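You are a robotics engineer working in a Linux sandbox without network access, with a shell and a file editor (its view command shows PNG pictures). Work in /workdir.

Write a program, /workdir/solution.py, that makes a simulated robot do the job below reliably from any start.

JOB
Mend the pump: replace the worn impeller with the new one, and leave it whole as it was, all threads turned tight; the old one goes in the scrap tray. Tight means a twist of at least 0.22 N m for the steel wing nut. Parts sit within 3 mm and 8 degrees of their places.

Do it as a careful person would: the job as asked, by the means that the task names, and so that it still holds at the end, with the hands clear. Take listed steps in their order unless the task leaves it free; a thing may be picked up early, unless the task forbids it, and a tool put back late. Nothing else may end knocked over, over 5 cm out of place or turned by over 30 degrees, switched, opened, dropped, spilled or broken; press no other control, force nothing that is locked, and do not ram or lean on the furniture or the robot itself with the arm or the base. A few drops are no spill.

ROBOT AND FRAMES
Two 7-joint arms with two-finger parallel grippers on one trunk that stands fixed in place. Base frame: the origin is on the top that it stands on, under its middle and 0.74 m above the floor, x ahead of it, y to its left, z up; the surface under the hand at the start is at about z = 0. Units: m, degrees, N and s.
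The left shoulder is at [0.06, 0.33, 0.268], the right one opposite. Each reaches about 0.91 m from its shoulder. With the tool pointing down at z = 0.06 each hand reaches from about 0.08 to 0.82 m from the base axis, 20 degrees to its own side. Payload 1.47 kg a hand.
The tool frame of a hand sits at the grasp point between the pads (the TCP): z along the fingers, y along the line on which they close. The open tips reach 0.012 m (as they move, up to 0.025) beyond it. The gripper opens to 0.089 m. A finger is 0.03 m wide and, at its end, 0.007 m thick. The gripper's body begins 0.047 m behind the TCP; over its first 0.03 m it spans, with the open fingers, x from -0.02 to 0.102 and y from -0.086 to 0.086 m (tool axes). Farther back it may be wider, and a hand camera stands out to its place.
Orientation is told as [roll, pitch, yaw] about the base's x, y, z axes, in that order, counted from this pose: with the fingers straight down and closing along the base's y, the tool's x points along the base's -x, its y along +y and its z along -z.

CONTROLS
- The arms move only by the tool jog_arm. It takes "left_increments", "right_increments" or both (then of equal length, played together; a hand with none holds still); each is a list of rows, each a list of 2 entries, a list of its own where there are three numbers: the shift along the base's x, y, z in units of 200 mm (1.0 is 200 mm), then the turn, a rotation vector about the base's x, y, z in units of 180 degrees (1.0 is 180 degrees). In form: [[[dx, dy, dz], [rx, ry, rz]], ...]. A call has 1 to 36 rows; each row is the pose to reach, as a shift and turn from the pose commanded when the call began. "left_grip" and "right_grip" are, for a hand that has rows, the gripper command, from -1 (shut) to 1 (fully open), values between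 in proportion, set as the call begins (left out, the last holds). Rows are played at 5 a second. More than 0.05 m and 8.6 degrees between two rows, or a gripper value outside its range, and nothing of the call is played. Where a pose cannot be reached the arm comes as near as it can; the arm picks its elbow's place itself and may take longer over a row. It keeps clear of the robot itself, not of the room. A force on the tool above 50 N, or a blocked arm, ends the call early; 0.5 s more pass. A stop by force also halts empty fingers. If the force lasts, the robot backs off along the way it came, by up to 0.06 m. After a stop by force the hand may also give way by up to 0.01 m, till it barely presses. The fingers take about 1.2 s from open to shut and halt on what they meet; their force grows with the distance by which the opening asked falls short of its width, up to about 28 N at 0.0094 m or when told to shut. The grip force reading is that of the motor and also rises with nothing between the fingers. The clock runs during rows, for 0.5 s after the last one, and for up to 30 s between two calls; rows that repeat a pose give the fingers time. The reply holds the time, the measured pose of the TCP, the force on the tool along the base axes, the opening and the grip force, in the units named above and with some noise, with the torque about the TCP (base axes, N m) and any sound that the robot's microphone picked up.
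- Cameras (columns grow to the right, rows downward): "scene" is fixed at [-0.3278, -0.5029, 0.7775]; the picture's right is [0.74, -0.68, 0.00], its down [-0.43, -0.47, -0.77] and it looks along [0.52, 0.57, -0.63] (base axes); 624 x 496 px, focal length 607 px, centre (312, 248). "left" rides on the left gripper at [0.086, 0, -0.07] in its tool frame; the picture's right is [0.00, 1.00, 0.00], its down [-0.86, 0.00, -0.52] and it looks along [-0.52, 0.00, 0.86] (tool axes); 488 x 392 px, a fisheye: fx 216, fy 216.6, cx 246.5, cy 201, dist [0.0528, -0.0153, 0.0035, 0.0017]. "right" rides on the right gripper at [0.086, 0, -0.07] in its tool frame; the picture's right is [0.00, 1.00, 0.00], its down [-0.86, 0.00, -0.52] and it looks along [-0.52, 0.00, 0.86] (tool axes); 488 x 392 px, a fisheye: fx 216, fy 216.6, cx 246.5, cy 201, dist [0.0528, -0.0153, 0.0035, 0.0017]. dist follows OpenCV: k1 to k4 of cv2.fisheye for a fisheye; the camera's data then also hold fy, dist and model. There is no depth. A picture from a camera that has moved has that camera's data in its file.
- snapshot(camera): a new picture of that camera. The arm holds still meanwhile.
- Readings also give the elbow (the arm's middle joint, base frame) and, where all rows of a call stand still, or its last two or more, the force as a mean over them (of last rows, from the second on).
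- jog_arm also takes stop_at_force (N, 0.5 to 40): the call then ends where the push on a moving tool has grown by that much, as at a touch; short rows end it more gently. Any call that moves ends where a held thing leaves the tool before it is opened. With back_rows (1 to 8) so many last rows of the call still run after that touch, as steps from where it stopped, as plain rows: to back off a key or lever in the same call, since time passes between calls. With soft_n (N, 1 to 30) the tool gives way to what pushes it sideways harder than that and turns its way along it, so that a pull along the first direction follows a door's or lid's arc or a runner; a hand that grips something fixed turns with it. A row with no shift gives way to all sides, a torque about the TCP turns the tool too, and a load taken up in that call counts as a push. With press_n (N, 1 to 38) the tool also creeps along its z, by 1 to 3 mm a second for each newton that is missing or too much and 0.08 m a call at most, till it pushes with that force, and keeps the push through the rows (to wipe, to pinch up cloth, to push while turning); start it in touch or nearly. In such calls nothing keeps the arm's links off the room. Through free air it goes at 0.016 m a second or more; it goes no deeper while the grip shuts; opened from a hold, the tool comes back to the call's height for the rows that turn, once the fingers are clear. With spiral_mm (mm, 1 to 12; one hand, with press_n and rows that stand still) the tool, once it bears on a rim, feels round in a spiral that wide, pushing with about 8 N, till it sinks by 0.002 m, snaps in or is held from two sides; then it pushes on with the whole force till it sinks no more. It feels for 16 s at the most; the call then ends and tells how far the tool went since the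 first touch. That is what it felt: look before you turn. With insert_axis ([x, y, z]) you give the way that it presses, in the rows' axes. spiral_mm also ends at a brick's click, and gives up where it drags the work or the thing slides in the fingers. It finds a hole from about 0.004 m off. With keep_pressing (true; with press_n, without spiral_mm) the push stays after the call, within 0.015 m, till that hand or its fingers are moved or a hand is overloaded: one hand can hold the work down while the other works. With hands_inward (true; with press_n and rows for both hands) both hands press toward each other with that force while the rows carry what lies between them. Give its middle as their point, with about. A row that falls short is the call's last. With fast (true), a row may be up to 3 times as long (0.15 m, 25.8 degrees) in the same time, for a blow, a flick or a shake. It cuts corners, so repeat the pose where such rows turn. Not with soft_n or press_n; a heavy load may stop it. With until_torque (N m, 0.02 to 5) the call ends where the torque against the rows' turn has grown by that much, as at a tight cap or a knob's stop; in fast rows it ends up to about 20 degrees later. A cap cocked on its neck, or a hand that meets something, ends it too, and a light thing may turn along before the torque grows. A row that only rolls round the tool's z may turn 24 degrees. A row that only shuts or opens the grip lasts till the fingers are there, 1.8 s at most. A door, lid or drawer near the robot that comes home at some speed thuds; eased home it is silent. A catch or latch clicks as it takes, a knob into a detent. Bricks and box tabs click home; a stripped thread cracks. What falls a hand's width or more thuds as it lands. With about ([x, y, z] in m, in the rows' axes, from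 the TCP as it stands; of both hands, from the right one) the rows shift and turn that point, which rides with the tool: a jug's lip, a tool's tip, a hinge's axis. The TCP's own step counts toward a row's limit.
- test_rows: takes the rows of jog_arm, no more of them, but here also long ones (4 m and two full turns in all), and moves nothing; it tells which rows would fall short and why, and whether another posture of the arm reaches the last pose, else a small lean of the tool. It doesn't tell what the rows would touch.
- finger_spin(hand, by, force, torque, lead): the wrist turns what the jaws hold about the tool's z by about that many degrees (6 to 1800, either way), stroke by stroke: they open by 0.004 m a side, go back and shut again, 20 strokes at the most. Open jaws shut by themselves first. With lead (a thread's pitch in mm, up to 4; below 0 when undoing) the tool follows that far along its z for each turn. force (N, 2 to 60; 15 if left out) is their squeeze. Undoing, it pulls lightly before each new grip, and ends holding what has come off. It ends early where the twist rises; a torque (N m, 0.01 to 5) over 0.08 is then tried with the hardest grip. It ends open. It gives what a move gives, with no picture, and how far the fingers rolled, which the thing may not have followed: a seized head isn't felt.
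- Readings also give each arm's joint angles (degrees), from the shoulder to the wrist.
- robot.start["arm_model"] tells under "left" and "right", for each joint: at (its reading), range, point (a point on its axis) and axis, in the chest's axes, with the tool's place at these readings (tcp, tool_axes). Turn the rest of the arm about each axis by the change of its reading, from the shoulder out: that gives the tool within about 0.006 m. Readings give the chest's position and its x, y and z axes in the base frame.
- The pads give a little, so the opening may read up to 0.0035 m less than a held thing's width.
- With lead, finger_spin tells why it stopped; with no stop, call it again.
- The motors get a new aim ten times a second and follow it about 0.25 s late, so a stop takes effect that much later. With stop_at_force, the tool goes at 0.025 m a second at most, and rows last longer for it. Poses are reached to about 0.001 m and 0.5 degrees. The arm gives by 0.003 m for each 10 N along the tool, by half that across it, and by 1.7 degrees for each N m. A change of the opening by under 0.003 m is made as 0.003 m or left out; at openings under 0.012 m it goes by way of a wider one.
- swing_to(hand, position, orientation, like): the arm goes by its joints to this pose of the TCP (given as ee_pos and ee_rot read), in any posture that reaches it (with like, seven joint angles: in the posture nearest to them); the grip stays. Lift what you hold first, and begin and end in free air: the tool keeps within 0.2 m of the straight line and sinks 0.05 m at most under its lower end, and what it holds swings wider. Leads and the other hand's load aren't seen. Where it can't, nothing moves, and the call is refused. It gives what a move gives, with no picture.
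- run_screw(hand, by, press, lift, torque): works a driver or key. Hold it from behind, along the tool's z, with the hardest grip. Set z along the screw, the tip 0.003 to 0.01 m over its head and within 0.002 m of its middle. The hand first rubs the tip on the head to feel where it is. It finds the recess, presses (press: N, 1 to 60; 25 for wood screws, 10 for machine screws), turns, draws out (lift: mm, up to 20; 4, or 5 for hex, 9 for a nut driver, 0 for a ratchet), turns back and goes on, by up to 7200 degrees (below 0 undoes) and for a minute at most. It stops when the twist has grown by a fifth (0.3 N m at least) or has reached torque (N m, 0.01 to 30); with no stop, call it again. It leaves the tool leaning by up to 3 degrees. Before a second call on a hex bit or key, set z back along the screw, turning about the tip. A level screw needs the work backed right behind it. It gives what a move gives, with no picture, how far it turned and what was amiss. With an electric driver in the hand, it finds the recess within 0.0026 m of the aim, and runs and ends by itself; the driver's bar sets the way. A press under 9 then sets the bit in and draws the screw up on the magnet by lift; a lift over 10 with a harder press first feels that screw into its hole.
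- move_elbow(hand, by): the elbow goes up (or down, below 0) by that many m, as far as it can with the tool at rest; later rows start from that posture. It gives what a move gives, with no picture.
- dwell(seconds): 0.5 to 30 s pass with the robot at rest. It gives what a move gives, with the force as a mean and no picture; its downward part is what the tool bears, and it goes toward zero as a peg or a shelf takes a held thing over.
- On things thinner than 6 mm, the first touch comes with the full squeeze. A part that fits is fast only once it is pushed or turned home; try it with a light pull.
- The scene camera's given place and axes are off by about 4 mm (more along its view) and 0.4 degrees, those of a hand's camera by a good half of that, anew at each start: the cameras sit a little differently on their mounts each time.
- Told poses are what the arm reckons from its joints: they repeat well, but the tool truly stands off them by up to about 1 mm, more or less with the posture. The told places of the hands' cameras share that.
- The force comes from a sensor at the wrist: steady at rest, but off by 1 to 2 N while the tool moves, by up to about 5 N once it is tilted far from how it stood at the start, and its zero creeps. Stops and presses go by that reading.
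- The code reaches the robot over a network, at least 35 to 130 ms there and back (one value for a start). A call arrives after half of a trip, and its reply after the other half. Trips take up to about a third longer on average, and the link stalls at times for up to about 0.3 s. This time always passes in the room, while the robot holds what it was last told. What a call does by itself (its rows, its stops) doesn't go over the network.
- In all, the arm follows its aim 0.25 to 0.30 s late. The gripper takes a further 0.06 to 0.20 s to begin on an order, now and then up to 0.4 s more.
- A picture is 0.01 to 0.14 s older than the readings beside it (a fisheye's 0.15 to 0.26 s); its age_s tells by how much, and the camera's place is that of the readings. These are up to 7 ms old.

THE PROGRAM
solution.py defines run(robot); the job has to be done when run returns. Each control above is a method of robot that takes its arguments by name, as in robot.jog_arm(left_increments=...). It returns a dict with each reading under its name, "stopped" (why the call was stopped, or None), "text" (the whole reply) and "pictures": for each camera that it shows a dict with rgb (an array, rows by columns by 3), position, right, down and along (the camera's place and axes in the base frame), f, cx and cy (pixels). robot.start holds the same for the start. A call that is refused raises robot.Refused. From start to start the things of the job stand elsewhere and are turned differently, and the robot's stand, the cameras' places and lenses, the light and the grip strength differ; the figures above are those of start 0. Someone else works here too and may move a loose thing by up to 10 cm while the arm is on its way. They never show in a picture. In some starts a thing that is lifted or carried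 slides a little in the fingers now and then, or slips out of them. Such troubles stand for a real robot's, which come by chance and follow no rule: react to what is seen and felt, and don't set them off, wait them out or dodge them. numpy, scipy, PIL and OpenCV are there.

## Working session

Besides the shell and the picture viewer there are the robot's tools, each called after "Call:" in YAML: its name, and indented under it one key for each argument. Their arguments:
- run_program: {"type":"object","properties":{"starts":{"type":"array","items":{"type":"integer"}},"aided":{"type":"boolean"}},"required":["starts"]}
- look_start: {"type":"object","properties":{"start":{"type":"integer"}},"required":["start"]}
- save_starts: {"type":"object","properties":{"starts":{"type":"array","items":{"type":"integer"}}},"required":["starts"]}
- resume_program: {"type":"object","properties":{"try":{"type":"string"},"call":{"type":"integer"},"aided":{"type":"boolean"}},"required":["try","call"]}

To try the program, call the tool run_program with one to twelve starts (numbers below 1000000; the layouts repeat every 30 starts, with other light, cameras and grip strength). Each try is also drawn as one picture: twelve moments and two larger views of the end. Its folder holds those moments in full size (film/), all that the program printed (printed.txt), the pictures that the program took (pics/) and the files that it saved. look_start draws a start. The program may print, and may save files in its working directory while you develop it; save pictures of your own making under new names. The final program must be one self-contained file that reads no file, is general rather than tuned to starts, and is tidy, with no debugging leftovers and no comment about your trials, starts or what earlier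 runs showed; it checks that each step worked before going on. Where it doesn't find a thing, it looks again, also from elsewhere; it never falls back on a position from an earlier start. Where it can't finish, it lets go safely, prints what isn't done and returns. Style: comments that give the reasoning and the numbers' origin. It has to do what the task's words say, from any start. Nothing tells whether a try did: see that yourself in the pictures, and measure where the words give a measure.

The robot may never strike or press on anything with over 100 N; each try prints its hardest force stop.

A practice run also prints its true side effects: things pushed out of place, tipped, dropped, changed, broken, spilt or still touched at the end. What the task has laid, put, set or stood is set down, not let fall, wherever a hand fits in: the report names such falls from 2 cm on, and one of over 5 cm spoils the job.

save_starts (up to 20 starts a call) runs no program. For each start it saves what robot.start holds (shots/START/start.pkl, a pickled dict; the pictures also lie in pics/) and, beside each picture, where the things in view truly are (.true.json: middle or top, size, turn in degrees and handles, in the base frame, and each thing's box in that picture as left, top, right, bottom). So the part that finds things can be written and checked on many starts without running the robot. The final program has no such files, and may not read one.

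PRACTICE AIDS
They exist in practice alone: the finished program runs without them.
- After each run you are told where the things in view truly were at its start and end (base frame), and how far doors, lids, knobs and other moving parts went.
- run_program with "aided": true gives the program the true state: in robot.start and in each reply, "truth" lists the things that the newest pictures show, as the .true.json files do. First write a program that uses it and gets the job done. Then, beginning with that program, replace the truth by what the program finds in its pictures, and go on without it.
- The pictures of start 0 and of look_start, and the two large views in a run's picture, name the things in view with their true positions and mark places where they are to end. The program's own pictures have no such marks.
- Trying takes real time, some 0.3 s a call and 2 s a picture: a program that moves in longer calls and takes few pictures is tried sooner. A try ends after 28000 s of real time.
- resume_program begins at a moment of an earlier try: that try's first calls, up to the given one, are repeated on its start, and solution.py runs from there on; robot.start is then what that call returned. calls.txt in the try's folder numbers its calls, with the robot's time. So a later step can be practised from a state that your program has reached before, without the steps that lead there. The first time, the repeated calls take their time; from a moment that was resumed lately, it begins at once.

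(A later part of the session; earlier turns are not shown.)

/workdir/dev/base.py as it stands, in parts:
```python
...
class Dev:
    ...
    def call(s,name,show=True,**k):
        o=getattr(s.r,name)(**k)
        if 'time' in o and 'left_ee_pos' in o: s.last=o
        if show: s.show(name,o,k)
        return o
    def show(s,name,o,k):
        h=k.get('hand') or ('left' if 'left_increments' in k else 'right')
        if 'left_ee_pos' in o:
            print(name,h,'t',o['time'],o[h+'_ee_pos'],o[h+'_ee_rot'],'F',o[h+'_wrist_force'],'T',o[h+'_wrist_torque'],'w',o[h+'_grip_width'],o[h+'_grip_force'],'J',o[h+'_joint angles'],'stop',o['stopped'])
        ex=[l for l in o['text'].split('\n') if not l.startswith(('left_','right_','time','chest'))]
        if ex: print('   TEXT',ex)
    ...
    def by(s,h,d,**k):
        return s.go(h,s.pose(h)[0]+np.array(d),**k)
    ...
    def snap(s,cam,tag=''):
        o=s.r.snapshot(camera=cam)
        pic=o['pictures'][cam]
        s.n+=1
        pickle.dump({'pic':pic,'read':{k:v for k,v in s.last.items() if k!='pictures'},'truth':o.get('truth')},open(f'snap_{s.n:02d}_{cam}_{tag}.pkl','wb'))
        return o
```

```bash
cd /workdir; grep -v "joints allow" runs/004_start0/printed.txt | cut -c1-200 | sed -n 1,44p; cat > dev/view.py <<'E'
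import sys,cv2,numpy as np,glob,pickle
# usage: view.py out cols scale files...
def load(f):
    if f.endswith('.pkl'):
        im=pickle.load(open(f,'rb'))['pic']['rgb'][:,:,::-1]
    else: im=cv2.imread(f)
    if im.shape[:2]==(392,488): im=im[::-1,::-1]
    return np.ascontiguousarray(im)
out,cols,sc=sys.argv[1],int(sys.argv[2]),float(sys.argv[3])
fs=sys.argv[4:]; crop=None
if ',' in fs[0]: crop=[int(v) for v in fs[0].split(',')]; fs=fs[1:]
ims=[load(f) for f in fs]
if crop: ims=[i[crop[1]:crop[3],crop[0]:crop[2]] for i in ims]
ims=[cv2.resize(i,None,fx=sc,fy=sc,interpolation=cv2.INTER_AREA if sc<1 else cv2.INTER_CUBIC) for i in ims]
h=max(i.shape[0] for i in ims); w=max(i.shape[1] for i in ims)
rows=(len(ims)+cols-1)//cols
M=np.zeros((rows*h,cols*w,3),np.uint8)
for k,i in enumerate(ims):
    M[k//cols*h:k//cols*h+i.shape[0],k%cols*w:k%cols*w+i.shape[1]]=i
    cv2.putText(M,fs[k].split('/')[-1][-32:],(k%cols*w+2,k//cols*h+12),0,0.4,(0,255,255),1)
cv2.imwrite('/workdir/pics/'+out+'.png',M)
E
python3 dev/view.py a 3 1.8 90,20,400,300 runs/004_start0/snap*.pkl
```

```text
jog_arm left t 2.2 [0.2812, 0.1389, 0.3009] [0.0, -0.1, 0.1] F [-0.2, 0.2, 0.4] T [-0.03, -0.05, -0.01] w 0.0888 0.0 J [43.1, -37.1, -1.6, 137.5, -1.1, 79.6, -138.0] stop None
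jog_arm left t 4.3 [0.2888, 0.0006, 0.2997] [0.0, -0.1, 0.0] F [-0.1, 0.2, 0.2] T [-0.03, -0.01, 0.0] w 0.0888 0.0 J [47.0, -15.2, 7.3, 120.8, 1.9, 74.3, -126.4] stop None
jog_arm left t 5.6 [0.1744, 0.0507, 0.2486] [0.0, -0.2, 0.0] F [-0.4, 0.5, 0.4] T [-0.07, -0.02, 0.0] w 0.0888 0.0 J [52.6, -35.5, 12.6, 144.4, 7.6, 70.5, -119.6] stop None
jog_arm left t 7.8 [0.271, 0.1991, 0.2513] [0.0, 0.3, 0.0] F [-0.1, 0.3, 0.1] T [-0.03, -0.01, 0.0] w 0.0888 0.1 J [42.9, -47.4, -8.6, 150.8, -6.3, 76.5, -141.5] stop None
jog_arm left t 9.4 [0.2801, 0.1999, 0.0606] [0.0, 0.4, 0.0] F [0.2, -0.1, 0.5] T [0.02, 0.04, 0.01] w 0.0888 0.0 J [41.5, -23.1, -13.7, 170.9, -9.7, 32.4, -143.0] stop None
jog_arm left t 10.2 [0.2799, 0.2001, 0.0605] [-0.1, 0.2, 0.0] F [-0.1, 0.0, 0.3] T [0.0, 0.0, 0.0] w 0.0888 0.1 J [41.4, -23.3, -13.7, 171.1, -9.8, 32.2, -142.9] stop None
jog_arm left t 11.0 [0.2794, 0.2001, 0.0311] [0.2, 0.0, -0.1] F [-0.2, 0.2, 0.0] T [-0.02, -0.02, 0.02] w 0.0888 0.1 J [42.1, -14.9, -14.3, 172.0, -9.8, 23.0, -142.8] stop None
jog_arm left t 13.9 [0.2804, 0.1997, 0.0125] [0.1, -0.2, 0.0] F [-0.3, 0.1, 0.6] T [-0.02, -0.01, 0.0] w 0.0888 0.3 J [43.0, -8.8, -14.9, 172.0, -8.6, 16.6, -143.5] stop stopped in row 11 (left hand):
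dwell right t 15.0 [0.3378, -0.1974, 0.3905] [0.1, -0.1, 0.1] F [0.0, 0.0, -0.2] T [0.0, 0.0, 0.0] w 0.0888 0.1 J [68.3, -37.3, -27.1, 118.3, -16.1, 95.5, -135.6] stop None
jog_arm left t 15.8 [0.2794, 0.2004, 0.0447] [-0.3, 0.0, -0.1] F [-0.2, 0.3, 0.2] T [-0.03, -0.03, 0.0] w 0.0888 0.1 J [41.7, -19.3, -14.3, 172.0, -9.8, 27.0, -143.2] stop None
jog_arm left t 17.1 [0.2799, 0.1999, 0.0447] [-0.3, 0.1, 0.0] F [-0.1, 0.3, 0.0] T [-0.04, -0.02, 0.01] w 0.07 0.1 J [41.8, -19.1, -14.4, 171.8, -9.7, 27.1, -143.2] stop None
jog_arm left t 17.9 [0.28, 0.2, 0.0316] [-0.2, 0.2, 0.0] F [-0.3, 0.3, 0.3] T [-0.05, -0.02, -0.01] w 0.07 0.1 J [42.4, -15.1, -14.9, 172.0, -9.2, 22.9, -143.6] stop None
jog_arm left t 20.3 [0.2808, 0.1999, 0.0189] [0.1, -0.1, 0.0] F [0.0, 0.8, 1.5] T [-0.05, 0.04, -0.02] w 0.07 0.0 J [42.7, -10.9, -14.9, 172.0, -9.2, 18.8, -143.3] stop stopped in row 9 (left hand): t
dwell right t 21.4 [0.3378, -0.1974, 0.3905] [0.1, -0.1, 0.1] F [0.2, 0.0, 0.0] T [-0.01, 0.02, 0.0] w 0.0888 0.1 J [68.3, -37.3, -27.1, 118.3, -16.1, 95.5, -135.6] stop None
jog_arm left t 22.2 [0.2795, 0.2004, 0.0444] [0.1, -0.3, -0.1] F [-0.2, 0.2, -0.1] T [-0.01, -0.03, 0.0] w 0.07 0.1 J [41.6, -19.2, -13.9, 172.0, -10.6, 26.9, -142.2] stop None
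jog_arm left t 23.6 [0.2797, 0.2003, 0.0444] [0.2, -0.2, -0.1] F [-0.2, 0.1, 0.0] T [-0.01, -0.03, 0.0] w 0.05 0.0 J [41.6, -19.1, -13.9, 171.9, -10.5, 27.0, -142.3] stop None
jog_arm left t 24.4 [0.2799, 0.2002, 0.0325] [-0.2, 0.2, 0.0] F [-0.1, 0.2, 0.2] T [-0.03, -0.02, 0.0] w 0.05 0.0 J [42.5, -15.4, -15.1, 171.9, -9.4, 23.3, -143.5] stop None
jog_arm left t 26.5 [0.2799, 0.2004, 0.023] [-0.2, 0.1, -0.1] F [-0.1, 0.2, 1.0] T [-0.02, -0.03, 0.0] w 0.05 0.3 J [42.9, -12.4, -15.4, 172.1, -8.9, 20.2, -143.8] stop stopped in row 7 (left hand): t
dwell right t 27.6 [0.3378, -0.1974, 0.3905] [0.1, -0.1, 0.1] F [0.2, 0.2, -0.2] T [-0.03, 0.03, 0.0] w 0.0888 0.1 J [68.3, -37.3, -27.1, 118.3, -16.1, 95.5, -135.6] stop None
jog_arm left t 29.2 [0.279, 0.2001, 0.0443] [-0.2, 0.2, -0.1] F [-0.2, 0.1, 0.2] T [0.0, -0.02, 0.01] w 0.05 0.1 J [42.1, -19.1, -14.6, 171.9, -9.9, 27.0, -143.0] stop None
jog_arm left t 30.4 [0.2792, 0.1998, 0.0444] [0.2, -0.2, -0.1] F [-0.2, 0.1, 0.0] T [0.0, -0.02, -0.01] w 0.0349 0.1 J [41.8, -19.0, -14.0, 171.9, -10.5, 26.9, -142.1] stop None
jog_arm left t 31.2 [0.2808, 0.2005, 0.0326] [-0.2, 0.2, 0.5] F [0.0, 0.1, 0.4] T [-0.01, 0.0, 0.0] w 0.0349 0.1 J [42.4, -15.3, -15.2, 171.9, -9.4, 23.3, -143.1] stop None
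jog_arm left t 33.0 [0.2799, 0.1999, 0.0247] [-0.1, 0.1, 0.4] F [-0.2, 0.3, 1.1] T [-0.02, -0.03, 0.0] w 0.0349 0.0 J [42.9, -12.9, -15.3, 172.0, -9.0, 20.7, -143.1] stop stopped in row 6 (left hand):
dwell right t 34.1 [0.3378, -0.1974, 0.3905] [0.1, -0.1, 0.1] F [0.0, 0.1, -0.2] T [-0.02, -0.01, 0.0] w 0.0888 0.2 J [68.3, -37.3, -27.1, 118.3, -16.1, 95.5, -135.6] stop None
jog_arm left t 35.1 [0.2802, 0.2009, 0.0451] [0.2, -0.1, -0.2] F [-0.1, 0.6, 0.1] T [-0.09, -0.01, -0.01] w 0.0349 0.0 J [41.7, -19.2, -14.3, 171.7, -10.6, 27.4, -142.6] stop None
jog_arm left t 36.5 [0.2801, 0.2011, 0.045] [0.1, 0.0, -0.2] F [0.0, 0.3, 0.1] T [-0.05, 0.0, 0.0] w 0.02 0.0 J [41.7, -19.2, -14.4, 171.8, -10.6, 27.3, -142.7] stop None
jog_arm left t 37.3 [0.2802, 0.1994, 0.0325] [0.1, -0.1, -0.2] F [0.1, 0.0, 0.5] T [-0.01, 0.01, -0.01] w 0.02 0.1 J [42.4, -15.2, -14.7, 171.8, -10.1, 23.2, -142.7] stop None
jog_arm left t 39.0 [0.2806, 0.1994, 0.0254] [0.1, 0.0, -0.2] F [0.3, 0.1, 0.9] T [-0.02, 0.0, 0.0] w 0.02 0.1 J [42.8, -12.9, -15.0, 171.8, -9.7, 20.9, -143.0] stop stopped in row 6 (left hand): the 
dwell right t 40.2 [0.3378, -0.1974, 0.3905] [0.1, -0.1, 0.1] F [0.1, -0.1, -0.2] T [0.01, 0.01, 0.0] w 0.0888 0.0 J [68.3, -37.3, -27.1, 118.3, -16.1, 95.5, -135.6] stop None
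jog_arm left t 41.0 [0.2791, 0.2, 0.0453] [0.1, -0.1, 0.3] F [-0.1, 0.1, 0.2] T [-0.01, -0.01, 0.01] w 0.02 0.2 J [41.9, -19.4, -14.2, 171.9, -10.5, 27.3, -141.9] stop None
jog_arm left t 42.2 [0.279, 0.2001, 0.0449] [-0.1, 0.2, 0.3] F [-0.2, 0.1, 0.0] T [-0.01, -0.02, 0.0] w 0.0 22.7 J [42.1, -19.3, -14.6, 171.8, -10.1, 27.3, -142.5] stop None
jog_arm left t 43.0 [0.2808, 0.1995, 0.0325] [-0.1, 0.1, -0.2] F [-0.2, 0.3, 0.3] T [-0.04, -0.04, 0.02] w 0.0 22.9 J [42.7, -15.2, -15.3, 171.8, -9.7, 23.2, -143.3] stop None
jog_arm left t 44.8 [0.2802, 0.1999, 0.0245] [-0.1, 0.1, -0.2] F [-0.4, 0.5, 1.0] T [-0.03, -0.01, 0.01] w 0.0 22.2 J [43.1, -12.8, -15.6, 172.0, -9.3, 20.7, -143.6] stop stopped in row 6 (left hand):
dwell right t 46.0 [0.3378, -0.1974, 0.3905] [0.1, -0.1, 0.1] F [0.0, 0.0, -0.2] T [0.0, -0.01, -0.01] w 0.0888 0.1 J [68.3, -37.3, -27.1, 118.3, -16.1, 95.5, -135.6] stop None
jog_arm left t 46.9 [0.2795, 0.2, 0.0455] [0.2, -0.4, 0.2] F [-0.4, 0.1, 0.1] T [0.0, -0.06, 0.0] w 0.0 22.1 J [41.8, -19.5, -14.1, 172.0, -11.0, 27.2, -141.5] stop None
jog_arm left t 48.6 [0.2696, 0.2001, 0.2491] [-0.1, -0.1, 0.2] F [-0.2, 0.2, 0.0] T [-0.02, -0.02, -0.01] w 0.0 22.2 J [43.5, -48.3, -9.0, 151.7, -6.9, 76.2, -140.7] stop None
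jog_arm left t 50.0 [0.2701, 0.2001, 0.2496] [0.0, 0.0, 0.2] F [-0.3, 0.0, 0.0] T [0.0, -0.04, 0.0] w 0.04 0.0 J [43.5, -48.1, -9.1, 151.5, -6.9, 76.3, -140.8] stop None
jog_arm left t 53.1 [0.2371, 0.0495, 0.2499] [-0.2, 0.2, 89.7] F [-0.4, 0.0, 0.4] T [-0.01, -0.06, 0.0] w 0.04 0.1 J [28.1, -31.5, 25.1, 139.6, 13.7, 69.7, -45.2] stop None
jog_arm left t 53.9 [0.2375, 0.0509, 0.2198] [0.3, -0.1, 90.2] F [-0.3, 0.0, 0.2] T [0.01, -0.04, -0.01] w 0.04 0.0 J [28.1, -29.8, 26.0, 143.3, 14.1, 64.9, -44.9] stop None
jog_arm left t 55.6 [0.2364, 0.0496, 0.1958] [-0.1, 0.2, 90.1] F [-0.2, 0.0, 0.2] T [0.01, -0.02, 0.01] w 0.04 0.0 J [28.5, -28.5, 27.1, 146.4, 14.6, 60.0, -44.5] stop None
jog_arm left t 57.3 [0.237, 0.0496, 0.1957] [-0.2, 0.2, 90.1] F [2.2, 0.2, 0.3] T [-0.01, -0.07, 0.02] w 0.0148 28.4 J [28.5, -28.6, 27.1, 146.5, 14.6, 59.9, -44.5] stop None
finger_spin left t 87.7 [0.237, 0.0505, 0.1968] [0.0, 0.0, -89.7] F [-0.2, -0.2, 0.2] T [0.04, -0.02, 0.0] w 0.0433 0.2 J [-2.4, -43.3, 52.3, 144.4, 35.4, 69.7, 117.4] stop None
   TEXT ['fingers rolled: -360.0', 'strokes: 3']
[{'name': 'steel wing nut', 'centre': [0.237, 0.05, 0.178], 'size': [0.035, 0.015, 0.02], 'yaw': -108.0, 'tilt': 0, 'foot_top_z': [0.168, 0.187]}, {'name': 'steel wing nut', 'centre': [0.144, 0.104, 0
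```

View /workdir/pics/a.png

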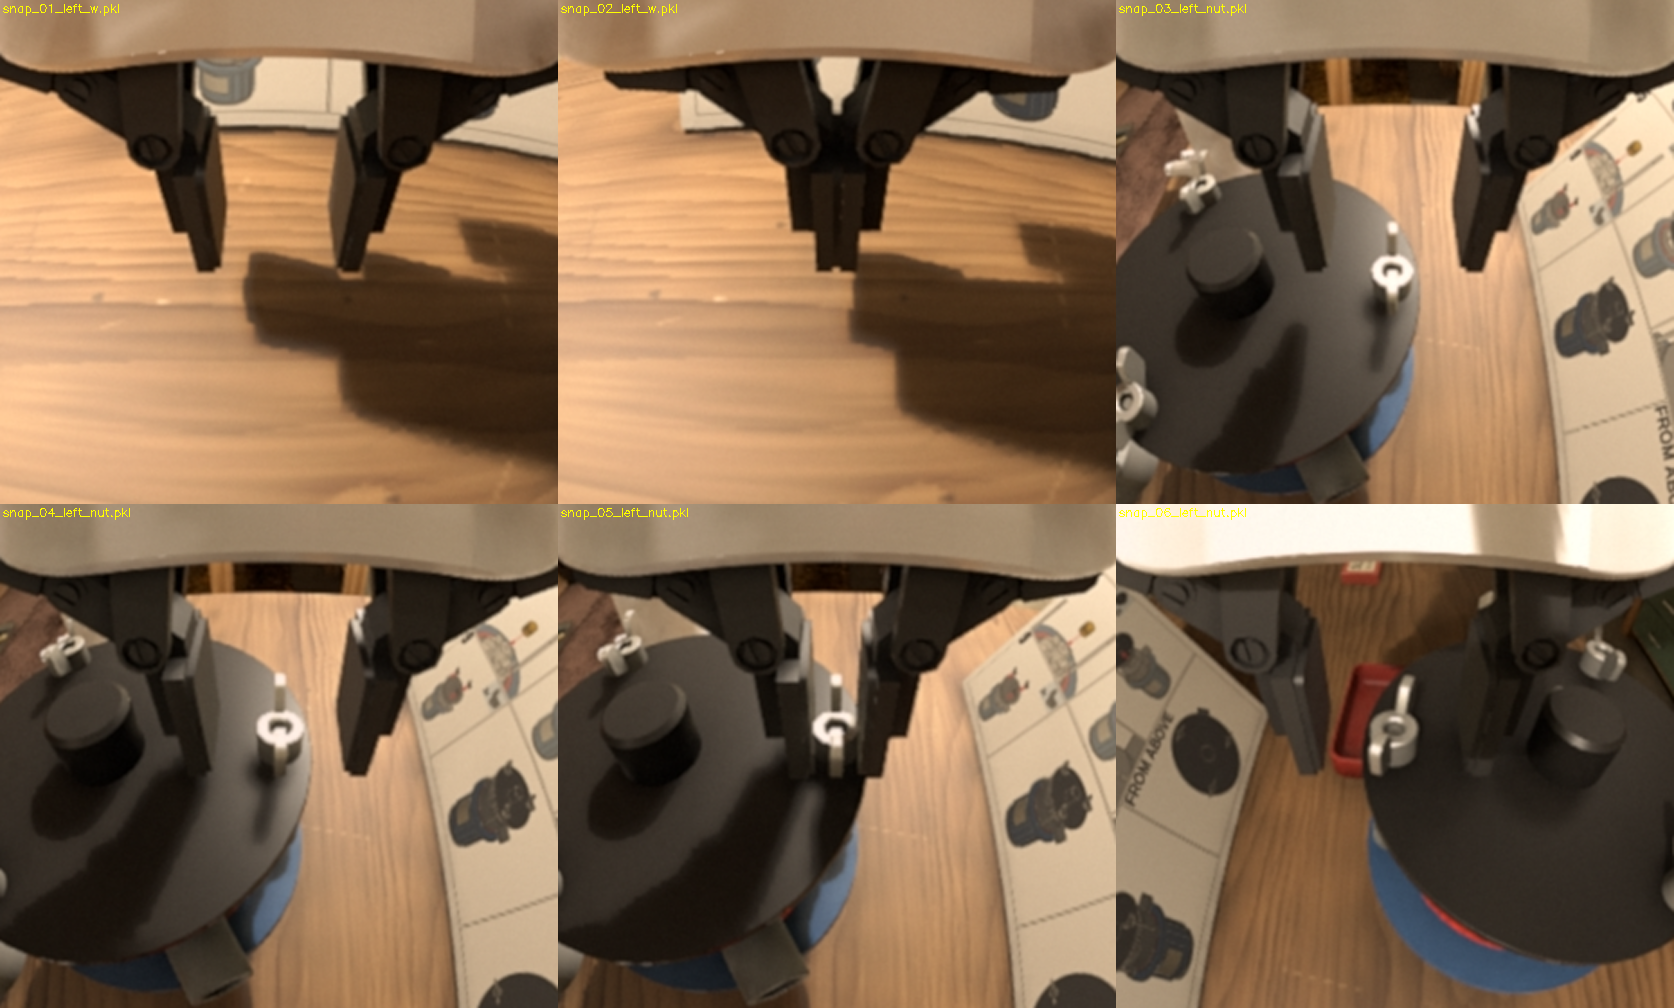

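```bash
cd /workdir; tail -4 runs/004_start0/calls.txt; python3 - <<'E'
s=open('dev/base.py').read()
s=s.replace("""h=k.get('hand') or ('left' if 'left_increments' in k else 'right')""","""h=k.get('hand') or ('left' if 'left_increments' in k else 'right' if 'right_increments' in k else s.h)
        s.h=h""").replace("s.n=0;","s.n=0; s.h='left';")
s=s.replace("('left_','right_','time','chest')","('left_','right_','time','chest','left joints allow','right joints allow')")
s+='''    def truth(s,o,key=''):
        for t in o.get('truth') or []:
            if key in t['name'] and 'centre' in t: print('   TRUE',t['name'],t['centre'],t.get('size'),t.get('yaw'),t.get('tilt'),t.get('foot_top_z'))
'''
open('dev/base.py','w').write(s)
E
cat > dev/e3.py <<'E'
def run(robot):
    d=Dev(robot)
    for i in range(4):
        o=d.call('finger_spin',hand='left',by=-1800,lead=-1.0)
        d.truth(d.snap('left','nut'),'nut')
        if o['left_grip_width']<0.04: break
    d.by('left',[0,0,0.03])
    d.truth(d.snap('left','nut'),'nut')
E
cat dev/base.py dev/e3.py > solution.py
```

```text
45 57.3 s jog_arm
46 57.4 s snapshot
47 87.7 s finger_spin
48 87.8 s snapshot
```

Call:
resume_program:
  try: "runs/004_start0"
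  call: 47
  aided: true

```text
start 0: the program ran to its end; ended at 159 s after 4 calls; force stops 0; side effects: none; picture: runs/005_start0/film.png
truly, at the start (base frame, m): pump gasket middle [0.175, 0.05, 0.101], turned -90.0 degrees; new impeller middle [0.053, -0.136, 0.013], turned 57.0 degrees; pump housing middle [0.184, 0.042, 0.129], turned -90.0 degrees; pump strainer middle [0.175, 0.05, 0.164], turned -90.0 degrees; steel wing nut middle [0.237, 0.05, 0.177], turned -90.0 degrees; steel wing nut middle [0.144, 0.104, 0.177], turned -90.0 degrees; steel wing nut middle [0.144, -0.004, 0.177], turned -90.0 degrees; scrap tray top [0.225, -0.113, 0.004], turned 84.0 degrees; pump leaflet middle [0.463, 0.07, 0.133], turned -92.0 degrees; pump motor middle [0.175, 0.05, 0.088], turned -90.0 degrees; scrap tray middle [0.225, -0.113, 0.014], turned -96.0 degrees
truly, at the end (base frame, m): pump gasket middle [0.175, 0.05, 0.101], turned -90.0 degrees; new impeller middle [0.053, -0.136, 0.013], turned 57.0 degrees; pump housing middle [0.184, 0.042, 0.129], turned -90.0 degrees; pump strainer middle [0.175, 0.05, 0.164], turned -90.0 degrees; steel wing nut middle [0.237, 0.05, 0.178], turned -10.0 degrees; steel wing nut middle [0.144, 0.104, 0.177], turned -90.0 degrees; steel wing nut middle [0.144, -0.004, 0.177], turned -90.0 degrees; scrap tray top [0.225, -0.113, 0.004], turned 84.0 degrees; pump motor middle [0.175, 0.05, 0.088], turned -90.0 degrees; pump leaflet middle [0.463, 0.07, 0.133], turned -92.0 degrees; scrap tray middle [0.225, -0.113, 0.014], turned -96.0 degrees
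finger_spin left t 157.5 [0.2372, 0.05, 0.1985] [-0.2, -0.2, -28.9] F [-0.1, 0.0, 0.6] T [0.0, -0.01, 0.0] w 0.0224 0.1 J [-8.5, -49.4, 55.8, 143.6, 40.9, 74.2, 173.2] stop None
   TEXT ['fingers rolled: -780.0', 'strokes: 7']
   TRUE steel wing nut [0.237, 0.05, 0.178] [0.035, 0.015, 0.02] -10.0 0 [0.168, 0.188]
   TRUE steel wing nut [0.144, 0.104, 0.177] [0.035, 0.015, 0.02] -90.0 0 [0.167, 0.186]
   TRUE steel wing nut [0.144, -0.004, 0.177] [0.035, 0.015, 0.02] -90.0 0 [0.167, 0.186]
jog_arm left t 158.4 [0.2375, 0.0504, 0.228] [-0.2, -0.3, -28.9] F [-0.1, 0.0, 0.3] T [0.0, -0.02, 0.01] w 0.0224 0.0 J [-12.5, -54.3, 54.1, 139.7, 41.8, 81.9, 170.5] stop None
   TRUE steel wing nut [0.237, 0.05, 0.178] [0.035, 0.015, 0.02] -10.0 0 [0.168, 0.188]
   TRUE steel wing nut [0.144, 0.104, 0.177] [0.035, 0.015, 0.02] -90.0 0 [0.167, 0.186]
   TRUE steel wing nut [0.144, -0.004, 0.177] [0.035, 0.015, 0.02] -90.0 0 [0.167, 0.186]
```

```bash
cd /workdir; cat > dev/base.py <<'E'
import numpy as np, cv2, pickle, json, time
from scipy.spatial.transform import Rotation as Rot
R_DOWN=np.diag([-1.,1.,-1.])
def ori(yaw=0,pitch=0,roll=0):
    return Rot.from_euler('xyz',[roll,pitch,yaw],degrees=True).as_matrix()@R_DOWN
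class Dev:
    def __init__(s,robot):
        s.r=robot; s.last=robot.start; s.n=0; s.h='left'; s.t0=time.time(); s.cmd={}
        for h in('left','right'): s.cmd[h]=s.pose(h)
    def pose(s,h):
        e=s.last[h+'_ee_rot']
        return np.array(s.last[h+'_ee_pos']),ori(e[2],e[1],e[0])
    def call(s,name,show=True,**k):
        o=getattr(s.r,name)(**k)
        if 'time' in o and 'left_ee_pos' in o: s.last=o
        if show: s.show(name,o,k)
        if name in('finger_spin','swing_to'): s.cmd[k['hand']]=s.pose(k['hand'])
        return o
    def show(s,name,o,k):
        h=k.get('hand') or ('left' if 'left_increments' in k else 'right' if 'right_increments' in k else s.h)
        s.h=h
        if 'left_ee_pos' in o:
            print(name[:3],h[0],'t',o['time'],'(%.0f)'%(time.time()-s.t0),o[h+'_ee_pos'],o[h+'_ee_rot'],'F',o[h+'_wrist_force'],'T',o[h+'_wrist_torque'],'w',o[h+'_grip_width'],o[h+'_grip_force'],'J',[int(a) for a in o[h+'_joint angles']])
        ex=[l for l in o['text'].split('\n') if not l.startswith(('left_','right_','time','chest','left joints allow','right joints allow'))]
        if ex: print('   TEXT',ex)
    def play(s,h,rows,grip=None,**k):
        k[h+'_increments']=[[list(np.array(a)/0.2),list(np.array(b)/180)] for a,b in rows]
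        if grip is not None: k[h+'_grip']=float(np.clip(grip/0.089*2-1,-1,1))
        o=s.call('jog_arm',**k)
        p0,R0=s.cmd[h]
        if o['stopped'] or 'short' in o['text'] or 'press_n' in k or 'soft_n' in k: s.cmd[h]=s.pose(h)
        else: s.cmd[h]=(p0+rows[-1][0],Rot.from_rotvec(rows[-1][1],degrees=True).as_matrix()@R0)
        return o
    def go(s,h,p,R=None,grip=None,step=0.045,hold=0,**k):
        p0,R0=s.cmd[h]
        if R is None: R=R0
        d=np.array(p)-p0; rv=Rot.from_matrix(R@R0.T).as_rotvec(degrees=True)
        n=int(max(1,np.ceil(np.linalg.norm(d)/step),np.ceil(np.linalg.norm(rv)/8.4)))
        r=[(d*i/n,rv*i/n) for i in range(1,n+1)]
        return s.play(h,r+[r[-1]]*hold,grip,**k)
    def by(s,h,d,**k):
        return s.go(h,s.cmd[h][0]+np.array(d),**k)
    def roll(s,h,a,dz=0,per=23.5,**k):
        n=int(np.ceil(abs(a)/per)); ax=-s.cmd[h][1][:,2]
        return s.play(h,[(np.array([0,0,dz*i/n]),ax*a*i/n) for i in range(1,n+1)],**k)
    def grip(s,h,w,n=1):
        return s.play(h,[(np.zeros(3),np.zeros(3))]*n,w)
    def snap(s,cam,tag=''):
        o=s.r.snapshot(camera=cam)
        pic=o['pictures'][cam]
        s.n+=1
        pickle.dump({'pic':pic,'read':{k:v for k,v in s.last.items() if k!='pictures'},'truth':o.get('truth')},open(f'snap_{s.n:02d}_{cam}_{tag}.pkl','wb'))
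        return o
    def truth(s,o,key='',near=None):
        for t in o.get('truth') or []:
            if key in t['name'] and 'centre' in t and (near is None or np.hypot(t['centre'][0]-near[0],t['centre'][1]-near[1])<0.03): print('   TRUE',t['name'],t['centre'],t.get('size'),t.get('yaw'),t.get('tilt'),t.get('foot_top_z'))
E
cat > dev/e4.py <<'E'
def run(robot):
    d=Dev(robot); L='left'
    first=abs(robot.start['left_ee_pos'][1]-0.0941)<1e-3
    N=np.array([0.237,0.05])
    d.go(L,[*N,0.24],ori(90,0),grip=0.042)
    d.go(L,[*N,0.1955],ori(90,0))
    d.grip(L,0.0)
    d.roll(L,225,0.0006)
    d.truth(d.snap(L,'nut'),'nut',N)
    if first:
      for i in range(9):
        d.grip(L,0.043)
        try: d.roll(L,-360,per=71,fast=True)
        except robot.Refused as e:
            print('refused',e); d.roll(L,-360)
        d.grip(L,0.0)
        try: d.roll(L,360,0.001)
        except robot.Refused as e:
            print('refused',e); d.roll(L,360); d.by(L,[0,0,0.001])
        d.truth(d.snap(L,'nut'),'nut',N)
        if i>=2:
            z=d.cmd[L][0][2]
            o=d.by(L,[0,0,0.004],stop_at_force=3,step=0.002)
            if not o['stopped']: break
            d.go(L,[*N,z])
      d.by(L,[0,0,0.03])
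      d.truth(d.snap(L,'nut'),'nut',N)
    else:
        d.grip(L,0.025)
        d.by(L,[0,0,0.03])
        d.roll(L,-225)
        # wings now at 135 deg; tool x along y
        d.go(L,[N[0]+0.019,N[1]+0.019,0.225],ori(90),grip=0.0,hold=2)
        r=0.0105
        pts=[]
        for cx,cy,a0 in [(1,1,0),(-1,1,90),(-1,-1,180),(1,-1,270)]:
            for a in (a0+0,a0+45,a0+90):
                pts.append(N+[cx*0.007+r*np.cos(np.radians(a)),cy*0.015+r*np.sin(np.radians(a))])
        d.go(L,[*pts[1],0.225]); d.go(L,[*pts[1],0.197],stop_at_force=3)
        for i in range(3):
            p0=d.cmd[L][0]
            d.play(L,[(np.array([*pts[k%12],p0[2]+0.001*(k-1)/12])-p0,np.zeros(3)) for k in range(2,14)])
            d.truth(d.snap(L,'nut'),'nut',N)
E
cat dev/base.py dev/e4.py > solution.py
```

```text
(no output)
```

Call:
run_program:
  starts: [0,1,2,3]
  aided: true

```text
start 0: the program ran to its end; ended at 82 s after 50 calls; force stops 0; side effects: su nut0 is still touched; picture: runs/006_start0/film.png
truly, at the start (base frame, m): pump gasket middle [0.175, 0.05, 0.101], turned -90.0 degrees; new impeller middle [0.053, -0.136, 0.013], turned 57.0 degrees; pump housing middle [0.184, 0.042, 0.129], turned -90.0 degrees; pump strainer middle [0.175, 0.05, 0.164], turned -90.0 degrees; steel wing nut middle [0.237, 0.05, 0.177], turned -90.0 degrees; steel wing nut middle [0.144, 0.104, 0.177], turned -90.0 degrees; steel wing nut middle [0.144, -0.004, 0.177], turned -90.0 degrees; scrap tray top [0.225, -0.113, 0.004], turned 84.0 degrees; pump leaflet middle [0.463, 0.07, 0.133], turned -92.0 degrees; pump motor middle [0.175, 0.05, 0.088], turned -90.0 degrees; scrap tray middle [0.225, -0.113, 0.014], turned -96.0 degrees
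truly, at the end (base frame, m): pump gasket middle [0.175, 0.05, 0.101], turned -90.0 degrees; new impeller middle [0.053, -0.136, 0.013], turned 57.0 degrees; pump housing middle [0.184, 0.042, 0.129], turned -90.0 degrees; pump strainer middle [0.175, 0.05, 0.164], turned -90.0 degrees; steel wing nut middle [0.236, 0.05, 0.218], turned 130.0 degrees; steel wing nut middle [0.144, 0.104, 0.177], turned -90.0 degrees; steel wing nut middle [0.144, -0.004, 0.177], turned -90.0 degrees; scrap tray top [0.225, -0.113, 0.004], turned 84.0 degrees; pump motor middle [0.175, 0.05, 0.088], turned -90.0 degrees; pump leaflet middle [0.463, 0.07, 0.133], turned -92.0 degrees; scrap tray middle [0.225, -0.113, 0.014], turned -96.0 degrees
7) [0.2373, 0.0497, 0.1997] [-0.1, -0.1, -45.0] F [0.3, 0.5, 0.0] T [-0.03, -0.01, 0.05] w 0.0148 28.1 J [-8, -49, 55, 143, 40, 74, 157]
jog l t 57.2 (149) [0.2366, 0.0491, 0.1997] [-0.1, -0.1, -45.0] F [-0.1, 0.2, 0.0] T [-0.03, -0.02, 0.01] w 0.0428 0.0 J [-8, -49, 55, 143, 40, 74, 157]
refused row 1 steps farther than a row can; nothing moved
jog l t 61.2 (153) [0.2365, 0.0495, 0.1999] [-0.2, 0.1, -45.1] F [-0.2, 0.0, 0.0] T [0.02, -0.03, 0.01] w 0.0428 0.0 J [62, -25, -4, 146, -2, 59, -165]
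jog l t 62.6 (158) [0.2369, 0.0502, 0.1998] [-0.1, 0.1, -44.9] F [1.6, 1.9, 0.2] T [0.04, -0.06, 0.01] w 0.0148 28.1 J [62, -25, -4, 146, -2, 59, -165]
jog l t 66.4 (176) [0.2371, 0.0498, 0.2008] [0.0, 0.2, -44.8] F [1.0, 1.2, 0.3] T [0.01, -0.01, -0.02] w 0.0148 28.4 J [-8, -48, 55, 143, 39, 74, 157]
   TRUE steel wing nut [0.237, 0.05, 0.182] [0.035, 0.015, 0.02] 131.0 0 [0.173, 0.192]
jog l t 67.6 (182) [0.2371, 0.0498, 0.2008] [-0.1, 0.2, -44.9] F [0.2, 0.2, 0.2] T [0.02, 0.0, 0.04] w 0.0148 28.5 J [-8, -48, 55, 143, 39, 74, 157]
   TEXT ["stopped in row 2 (left hand): the force on the tool changed by as much as was asked; the commanded pose now lies on the row's line, as far along as the tool got"]
jog l t 68.4 (185) [0.2371, 0.0498, 0.2008] [-0.1, 0.2, -44.9] F [0.0, 0.0, 0.2] T [0.0, 0.0, 0.04] w 0.0148 27.7 J [-8, -48, 55, 143, 39, 74, 157]
jog l t 69.8 (187) [0.2371, 0.0499, 0.2008] [-0.1, 0.2, -44.9] F [-0.1, 0.0, 0.0] T [0.0, -0.01, 0.0] w 0.0428 0.1 J [-8, -48, 55, 143, 39, 74, 157]
refused row 1 steps farther than a row can; nothing moved
jog l t 73.8 (190) [0.2368, 0.0497, 0.201] [-0.1, -0.1, -45.1] F [-0.3, 0.0, 0.1] T [0.0, -0.04, -0.01] w 0.0428 0.0 J [62, -25, -4, 146, -2, 59, -165]
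jog l t 75.4 (194) [0.237, 0.05, 0.2011] [-0.1, -0.1, -45.0] F [0.5, 1.0, 0.1] T [0.01, -0.06, -0.02] w 0.0148 28.0 J [62, -25, -4, 146, -2, 59, -165]
jog l t 79.2 (209) [0.2368, 0.0503, 0.2025] [0.0, -0.1, -44.9] F [0.1, 0.0, 0.1] T [-0.01, 0.01, 0.0] w 0.0148 28.2 J [-7, -48, 54, 143, 39, 74, 158]
   TRUE steel wing nut [0.237, 0.05, 0.183] [0.035, 0.015, 0.02] 130.0 0 [0.174, 0.193]
jog l t 80.5 (213) [0.2364, 0.0498, 0.206] [0.0, -0.2, -45.2] F [-0.4, 0.0, -0.3] T [0.01, -0.06, 0.0] w 0.0148 28.0 J [-7, -48, 54, 142, 39, 74, 158]
jog l t 81.3 (215) [0.2364, 0.0496, 0.2366] [0.0, -0.2, -45.1] F [0.1, -0.2, 0.0] T [0.02, 0.03, -0.01] w 0.0148 27.8 J [-7, -49, 51, 139, 36, 79, 158]
   TRUE steel wing nut [0.236, 0.05, 0.218] [0.035, 0.015, 0.02] 130.0 0 [0.208, 0.228]

start 1: the program ran to its end; ended at 26 s after 17 calls; force stops 0; side effects: none; picture: runs/006_start1/film.png
truly, at the start (base frame, m): pump gasket middle [0.175, 0.05, 0.101], turned -90.0 degrees; new impeller middle [0.112, -0.126, 0.013], turned 46.0 degrees; pump housing middle [0.184, 0.042, 0.129], turned -90.0 degrees; pump strainer middle [0.175, 0.05, 0.164], turned -90.0 degrees; steel wing nut middle [0.237, 0.05, 0.177], turned -90.0 degrees; steel wing nut middle [0.144, 0.104, 0.177], turned -90.0 degrees; steel wing nut middle [0.144, -0.004, 0.177], turned -90.0 degrees; scrap tray top [0.245, -0.156, 0.004], turned 86.0 degrees; pump leaflet middle [0.415, 0.165, 0.133], turned -98.0 degrees; pump motor middle [0.175, 0.05, 0.088], turned -90.0 degrees; scrap tray middle [0.245, -0.156, 0.014], turned -94.0 degrees
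truly, at the end (base frame, m): pump gasket middle [0.215, 0.036, 0.101], turned -13.0 degrees; new impeller middle [0.112, -0.126, 0.013], turned 46.0 degrees; pump housing middle [0.225, 0.043, 0.129], turned -13.0 degrees; pump strainer middle [0.215, 0.036, 0.164], turned -13.0 degrees; steel wing nut middle [0.229, 0.096, 0.178], turned 40.0 degrees; steel wing nut middle [0.156, 0.018, 0.177], turned -13.0 degrees; steel wing nut middle [0.26, -0.007, 0.177], turned -13.0 degrees; scrap tray top [0.245, -0.156, 0.004], turned 86.0 degrees; pump motor middle [0.215, 0.036, 0.088], turned -13.0 degrees; pump leaflet middle [0.415, 0.165, 0.133], turned -98.0 degrees; scrap tray middle [0.245, -0.156, 0.014], turned -94.0 degrees
jog l t 3.0 (2) [0.2367, 0.0495, 0.2403] [0.1, 0.0, 90.1] F [0.1, -0.2, 0.0] T [0.03, 0.01, 0.0] w 0.0416 0.1 J [54, -27, 3, 141, 1, 66, -33]
jog l t 3.8 (3) [0.2372, 0.0505, 0.1959] [0.3, -0.1, 90.0] F [0.1, 0.2, 0.5] T [-0.02, 0.04, 0.0] w 0.0416 0.1 J [53, -25, 3, 146, 1, 58, -34]
jog l t 5.3 (6) [0.2372, 0.0502, 0.1958] [0.2, 0.0, 90.0] F [0.6, -0.2, 0.4] T [0.03, 0.01, 0.0] w 0.0148 28.0 J [53, -25, 3, 146, 1, 58, -33]
jog l t 8.0 (18) [0.2373, 0.0501, 0.1963] [-0.2, 0.0, -44.7] F [0.4, -0.1, 0.7] T [-0.03, 0.01, 0.04] w 0.0148 27.5 J [12, -33, 41, 145, 24, 63, 171]
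   TRUE steel wing nut [0.237, 0.05, 0.177] [0.035, 0.015, 0.02] 135.0 0 [0.168, 0.187]
jog l t 9.2 (23) [0.2373, 0.0501, 0.1962] [-0.2, 0.0, -44.7] F [0.3, -0.1, 0.1] T [0.0, 0.05, 0.0] w 0.0248 0.1 J [12, -33, 41, 145, 24, 63, 171]
jog l t 10.2 (24) [0.2371, 0.0498, 0.2265] [-0.2, -0.1, -44.8] F [-0.2, 0.1, 0.0] T [-0.01, -0.03, -0.01] w 0.0248 0.0 J [8, -37, 42, 141, 26, 70, 169]
jog l t 12.8 (25) [0.2369, 0.0496, 0.2263] [-0.1, 0.1, 89.6] F [0.0, -0.8, 0.4] T [0.1, 0.01, -0.01] w 0.0248 0.1 J [53, -27, 3, 143, 1, 64, -34]
jog l t 14.0 (27) [0.2559, 0.0688, 0.2247] [0.0, 0.0, 90.2] F [0.1, -0.4, 0.4] T [0.07, 0.01, 0.01] w 0.0 22.2 J [52, -28, 1, 143, 0, 64, -37]
jog l t 14.8 (27) [0.2516, 0.0719, 0.2245] [0.0, 0.1, 90.2] F [0.1, -0.4, -0.1] T [0.06, 0.01, 0.0] w 0.0 22.4 J [52, -29, 1, 144, 0, 64, -37]
jog l t 16.5 (29) [0.2511, 0.072, 0.1973] [0.0, 0.0, 90.2] F [0.3, -0.2, 0.1] T [0.04, 0.04, 0.0] w 0.0 21.9 J [52, -27, 1, 148, 0, 59, -37]
jog l t 19.5 (39) [0.2497, 0.0676, 0.2029] [-0.1, 0.7, 89.8] F [-7.8, -7.0, 6.3] T [-0.02, 0.08, -0.09] w 0.0 22.8 J [51, -27, 2, 147, 1, 59, -37]
   TRUE steel wing nut [0.253, 0.053, 0.177] [0.035, 0.015, 0.02] -120.0 1 [0.167, 0.187]
jog l t 22.6 (51) [0.2545, 0.0674, 0.204] [-0.6, 0.9, 90.1] F [4.1, -9.6, 3.5] T [-0.14, -0.05, 0.0] w 0.0 22.0 J [50, -27, 3, 147, 1, 59, -37]
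jog l t 25.6 (74) [0.251, 0.0723, 0.2004] [0.0, 0.1, 90.2] F [0.2, -0.3, 0.2] T [0.05, 0.01, 0.0] w 0.0 22.5 J [50, -28, 2, 148, 1, 59, -37]

start 2: the program ran to its end; ended at 26 s after 17 calls; force stops 0; side effects: su motor was pushed out of place; picture: runs/006_start2/film.png
truly, at the start (base frame, m): pump gasket middle [0.175, 0.05, 0.101], turned -90.0 degrees; new impeller middle [0.032, -0.159, 0.013], turned 25.0 degrees; pump housing middle [0.184, 0.042, 0.129], turned -90.0 degrees; pump strainer middle [0.175, 0.05, 0.164], turned -90.0 degrees; steel wing nut middle [0.237, 0.05, 0.177], turned -90.0 degrees; steel wing nut middle [0.144, 0.104, 0.177], turned -90.0 degrees; steel wing nut middle [0.144, -0.004, 0.177], turned -90.0 degrees; scrap tray top [0.287, -0.186, 0.004], turned 99.0 degrees; pump leaflet middle [0.464, 0.207, 0.133], turned -101.0 degrees; pump motor middle [0.175, 0.05, 0.088], turned -90.0 degrees; scrap tray middle [0.287, -0.186, 0.014], turned -81.0 degrees
truly, at the end (base frame, m): pump gasket middle [0.24, 0.033, 0.101], turned 5.0 degrees; new impeller middle [0.032, -0.159, 0.013], turned 25.0 degrees; pump housing middle [0.247, 0.042, 0.129], turned 5.0 degrees; pump strainer middle [0.24, 0.033, 0.164], turned 5.0 degrees; steel wing nut middle [0.234, 0.094, 0.178], turned 17.0 degrees; steel wing nut middle [0.189, -0.003, 0.177], turned 5.0 degrees; steel wing nut middle [0.296, 0.007, 0.177], turned 5.0 degrees; scrap tray top [0.287, -0.186, 0.004], turned 99.0 degrees; pump motor middle [0.24, 0.033, 0.088], turned 5.0 degrees; pump leaflet middle [0.464, 0.207, 0.133], turned -101.0 degrees; scrap tray middle [0.287, -0.186, 0.014], turned -81.0 degrees
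jog l t 2.8 (2) [0.2366, 0.0496, 0.2397] [-0.1, -0.3, 90.1] F [0.0, 0.0, -0.3] T [0.0, 0.01, -0.01] w 0.042 0.1 J [41, -28, 14, 140, 7, 67, -38]
jog l t 3.6 (3) [0.2376, 0.0497, 0.1953] [0.0, -0.3, 90.0] F [-0.5, 0.0, 0.0] T [0.0, -0.07, 0.0] w 0.042 0.0 J [41, -25, 15, 146, 7, 59, -38]
jog l t 5.2 (6) [0.2371, 0.0502, 0.1954] [-0.1, -0.2, 90.0] F [0.2, -0.3, 0.0] T [0.02, -0.02, 0.0] w 0.0148 28.2 J [41, -26, 15, 146, 7, 59, -38]
jog l t 7.8 (17) [0.2373, 0.0497, 0.196] [0.1, -0.1, -44.8] F [0.4, 0.2, 0.0] T [-0.04, 0.05, 0.03] w 0.0148 27.9 J [-2, -43, 52, 144, 35, 69, 162]
   TRUE steel wing nut [0.237, 0.05, 0.177] [0.035, 0.015, 0.02] 135.0 0 [0.168, 0.187]
jog l t 9.2 (21) [0.2373, 0.0497, 0.196] [0.1, -0.1, -44.8] F [-0.2, 0.0, -0.1] T [0.0, -0.03, -0.01] w 0.0249 0.0 J [-2, -43, 52, 144, 35, 69, 162]
jog l t 10.0 (21) [0.2373, 0.0499, 0.2261] [0.1, -0.2, -44.8] F [0.0, -0.2, -0.1] T [0.02, -0.01, -0.01] w 0.0249 0.1 J [-2, -44, 49, 141, 33, 74, 162]
jog l t 12.6 (23) [0.2373, 0.0495, 0.2265] [0.0, 0.0, 89.7] F [0.0, -0.2, -0.2] T [0.02, 0.01, 0.0] w 0.0249 0.1 J [44, -27, 11, 142, 5, 64, -37]
jog l t 13.8 (24) [0.2561, 0.0692, 0.2247] [0.0, 0.0, 89.9] F [-0.2, -0.1, -0.1] T [0.01, -0.02, 0.0] w 0.0 22.6 J [43, -28, 8, 143, 4, 64, -41]
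jog l t 14.6 (25) [0.2517, 0.0724, 0.2253] [-0.1, 0.1, 89.8] F [0.0, 0.0, -0.1] T [-0.01, 0.0, 0.0] w 0.0 22.3 J [43, -29, 8, 144, 4, 64, -41]
jog l t 16.4 (26) [0.2517, 0.0722, 0.1973] [-0.1, 0.1, 89.9] F [-0.1, 0.0, 0.1] T [-0.01, -0.02, 0.0] w 0.0 21.9 J [43, -28, 9, 148, 5, 59, -41]
jog l t 19.4 (36) [0.2509, 0.0675, 0.2027] [-0.2, 0.7, 89.7] F [-7.1, -6.0, 6.9] T [-0.16, 0.07, -0.11] w 0.0 21.2 J [43, -28, 9, 147, 5, 59, -41]
   TRUE steel wing nut [0.254, 0.051, 0.177] [0.035, 0.015, 0.02] -120.0 1 [0.167, 0.187]
jog l t 22.5 (49) [0.2527, 0.069, 0.2034] [-0.4, 0.7, 90.0] F [0.4, -3.9, 5.7] T [-0.02, -0.01, 0.01] w 0.0 22.0 J [42, -28, 10, 147, 5, 59, -41]
jog l t 25.6 (71) [0.252, 0.0717, 0.1994] [0.0, 0.1, 90.0] F [0.0, 0.0, 0.3] T [0.01, -0.01, -0.01] w 0.0 22.2 J [41, -28, 10, 147, 5, 59, -41]

start 3: the program ran to its end; ended at 26 s after 17 calls; force stops 0; side effects: su motor was pushed out of place; picture: runs/006_start3/film.png
truly, at the start (base frame, m): pump gasket middle [0.175, 0.05, 0.101], turned -90.0 degrees; new impeller middle [0.098, -0.216, 0.013], turned -166.0 degrees; pump housing middle [0.184, 0.042, 0.129], turned -90.0 degrees; pump strainer middle [0.175, 0.05, 0.164], turned -90.0 degrees; steel wing nut middle [0.237, 0.05, 0.177], turned -90.0 degrees; steel wing nut middle [0.144, 0.104, 0.177], turned -90.0 degrees; steel wing nut middle [0.144, -0.004, 0.177], turned -90.0 degrees; scrap tray top [0.245, -0.168, 0.004], turned 84.0 degrees; pump leaflet middle [0.479, 0.068, 0.133], turned -104.0 degrees; scrap tray middle [0.245, -0.168, 0.014], turned -96.0 degrees; slide box middle [0.28, -0.46, 0.01], turned -94.0 degrees; pump motor middle [0.175, 0.05, 0.088], turned -90.0 degrees
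truly, at the end (base frame, m): pump gasket middle [0.236, 0.033, 0.101], turned 0.0 degrees; new impeller middle [0.098, -0.216, 0.013], turned -166.0 degrees; pump housing middle [0.244, 0.042, 0.129], turned 0.0 degrees; pump strainer middle [0.236, 0.033, 0.164], turned 0.0 degrees; steel wing nut middle [0.236, 0.095, 0.178], turned 27.0 degrees; steel wing nut middle [0.182, 0.002, 0.177], turned 0.0 degrees; steel wing nut middle [0.29, 0.002, 0.177], turned 0.0 degrees; scrap tray top [0.245, -0.168, 0.004], turned 84.0 degrees; pump motor middle [0.236, 0.033, 0.088], turned 0.0 degrees; pump leaflet middle [0.479, 0.068, 0.133], turned -104.0 degrees; scrap tray middle [0.245, -0.168, 0.014], turned -96.0 degrees; slide box middle [0.28, -0.46, 0.01], turned -94.0 degrees
jog l t 2.8 (2) [0.2372, 0.05, 0.2399] [-0.1, 0.1, 90.1] F [0.1, 0.2, -0.4] T [-0.02, 0.02, 0.01] w 0.042 0.1 J [25, -31, 27, 140, 15, 68, -46]
jog l t 3.6 (3) [0.2374, 0.0502, 0.1955] [0.1, 0.0, 89.9] F [0.3, 0.3, -0.6] T [-0.03, 0.05, 0.02] w 0.042 0.2 J [25, -28, 29, 146, 15, 60, -46]
jog l t 5.3 (6) [0.237, 0.0501, 0.1957] [0.1, 0.1, 89.8] F [-1.5, -0.2, 0.2] T [0.0, 0.0, 0.01] w 0.0147 27.7 J [25, -29, 29, 146, 16, 60, -46]
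jog l t 8.1 (18) [0.2367, 0.0508, 0.1963] [0.0, 0.2, -44.6] F [-2.7, 3.3, 2.7] T [0.15, 0.08, -0.02] w 0.0147 28.2 J [-17, -60, 59, 142, 49, 82, 150]
   TRUE steel wing nut [0.237, 0.05, 0.177] [0.035, 0.015, 0.02] 135.0 0 [0.168, 0.187]
jog l t 9.8 (23) [0.2367, 0.0508, 0.1963] [0.0, 0.1, -44.4] F [0.0, -0.3, 0.0] T [0.05, 0.0, 0.02] w 0.0249 0.0 J [-17, -60, 59, 142, 49, 82, 150]
jog l t 10.6 (24) [0.2368, 0.05, 0.226] [0.0, 0.1, -44.9] F [-0.1, 0.2, -0.1] T [-0.03, -0.01, 0.0] w 0.0249 0.0 J [-17, -59, 56, 138, 45, 86, 150]
jog l t 13.2 (26) [0.2375, 0.0504, 0.226] [0.1, -0.1, 89.8] F [-0.2, -0.2, 0.1] T [0.02, -0.03, -0.01] w 0.0249 0.1 J [30, -29, 24, 142, 13, 65, -44]
jog l t 14.4 (27) [0.2562, 0.0687, 0.2246] [0.1, -0.1, 90.0] F [-0.2, 0.0, -0.1] T [0.0, -0.04, 0.02] w 0.0 22.7 J [28, -30, 21, 143, 11, 65, -47]
jog l t 15.3 (28) [0.2512, 0.0719, 0.225] [0.0, -0.1, 90.0] F [-0.4, 0.3, 0.0] T [-0.03, -0.07, 0.01] w 0.0 22.8 J [29, -31, 21, 144, 12, 65, -47]
jog l t 17.0 (29) [0.2516, 0.0719, 0.1971] [0.1, -0.2, 90.0] F [0.2, 0.0, 0.1] T [0.02, 0.03, 0.02] w 0.0 22.2 J [29, -29, 22, 147, 12, 60, -47]
jog l t 20.0 (39) [0.2502, 0.067, 0.2025] [0.0, 0.7, 89.5] F [-7.6, -6.5, 6.6] T [-0.22, 0.14, -0.12] w 0.0 22.1 J [28, -30, 23, 147, 13, 61, -48]
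   TRUE steel wing nut [0.253, 0.047, 0.177] [0.035, 0.015, 0.02] -126.0 0 [0.168, 0.187]
jog l t 23.1 (51) [0.2529, 0.0691, 0.2029] [-0.3, 0.4, 89.9] F [0.4, -4.8, 5.6] T [0.02, -0.05, 0.0] w 0.0 21.4 J [28, -30, 23, 147, 13, 61, -47]
jog l t 26.2 (75) [0.2513, 0.0719, 0.1996] [0.1, 0.0, 90.0] F [-0.2, -0.1, -0.1] T [0.02, -0.03, 0.02] w 0.0 22.6 J [27, -30, 24, 147, 13, 61, -48]
```

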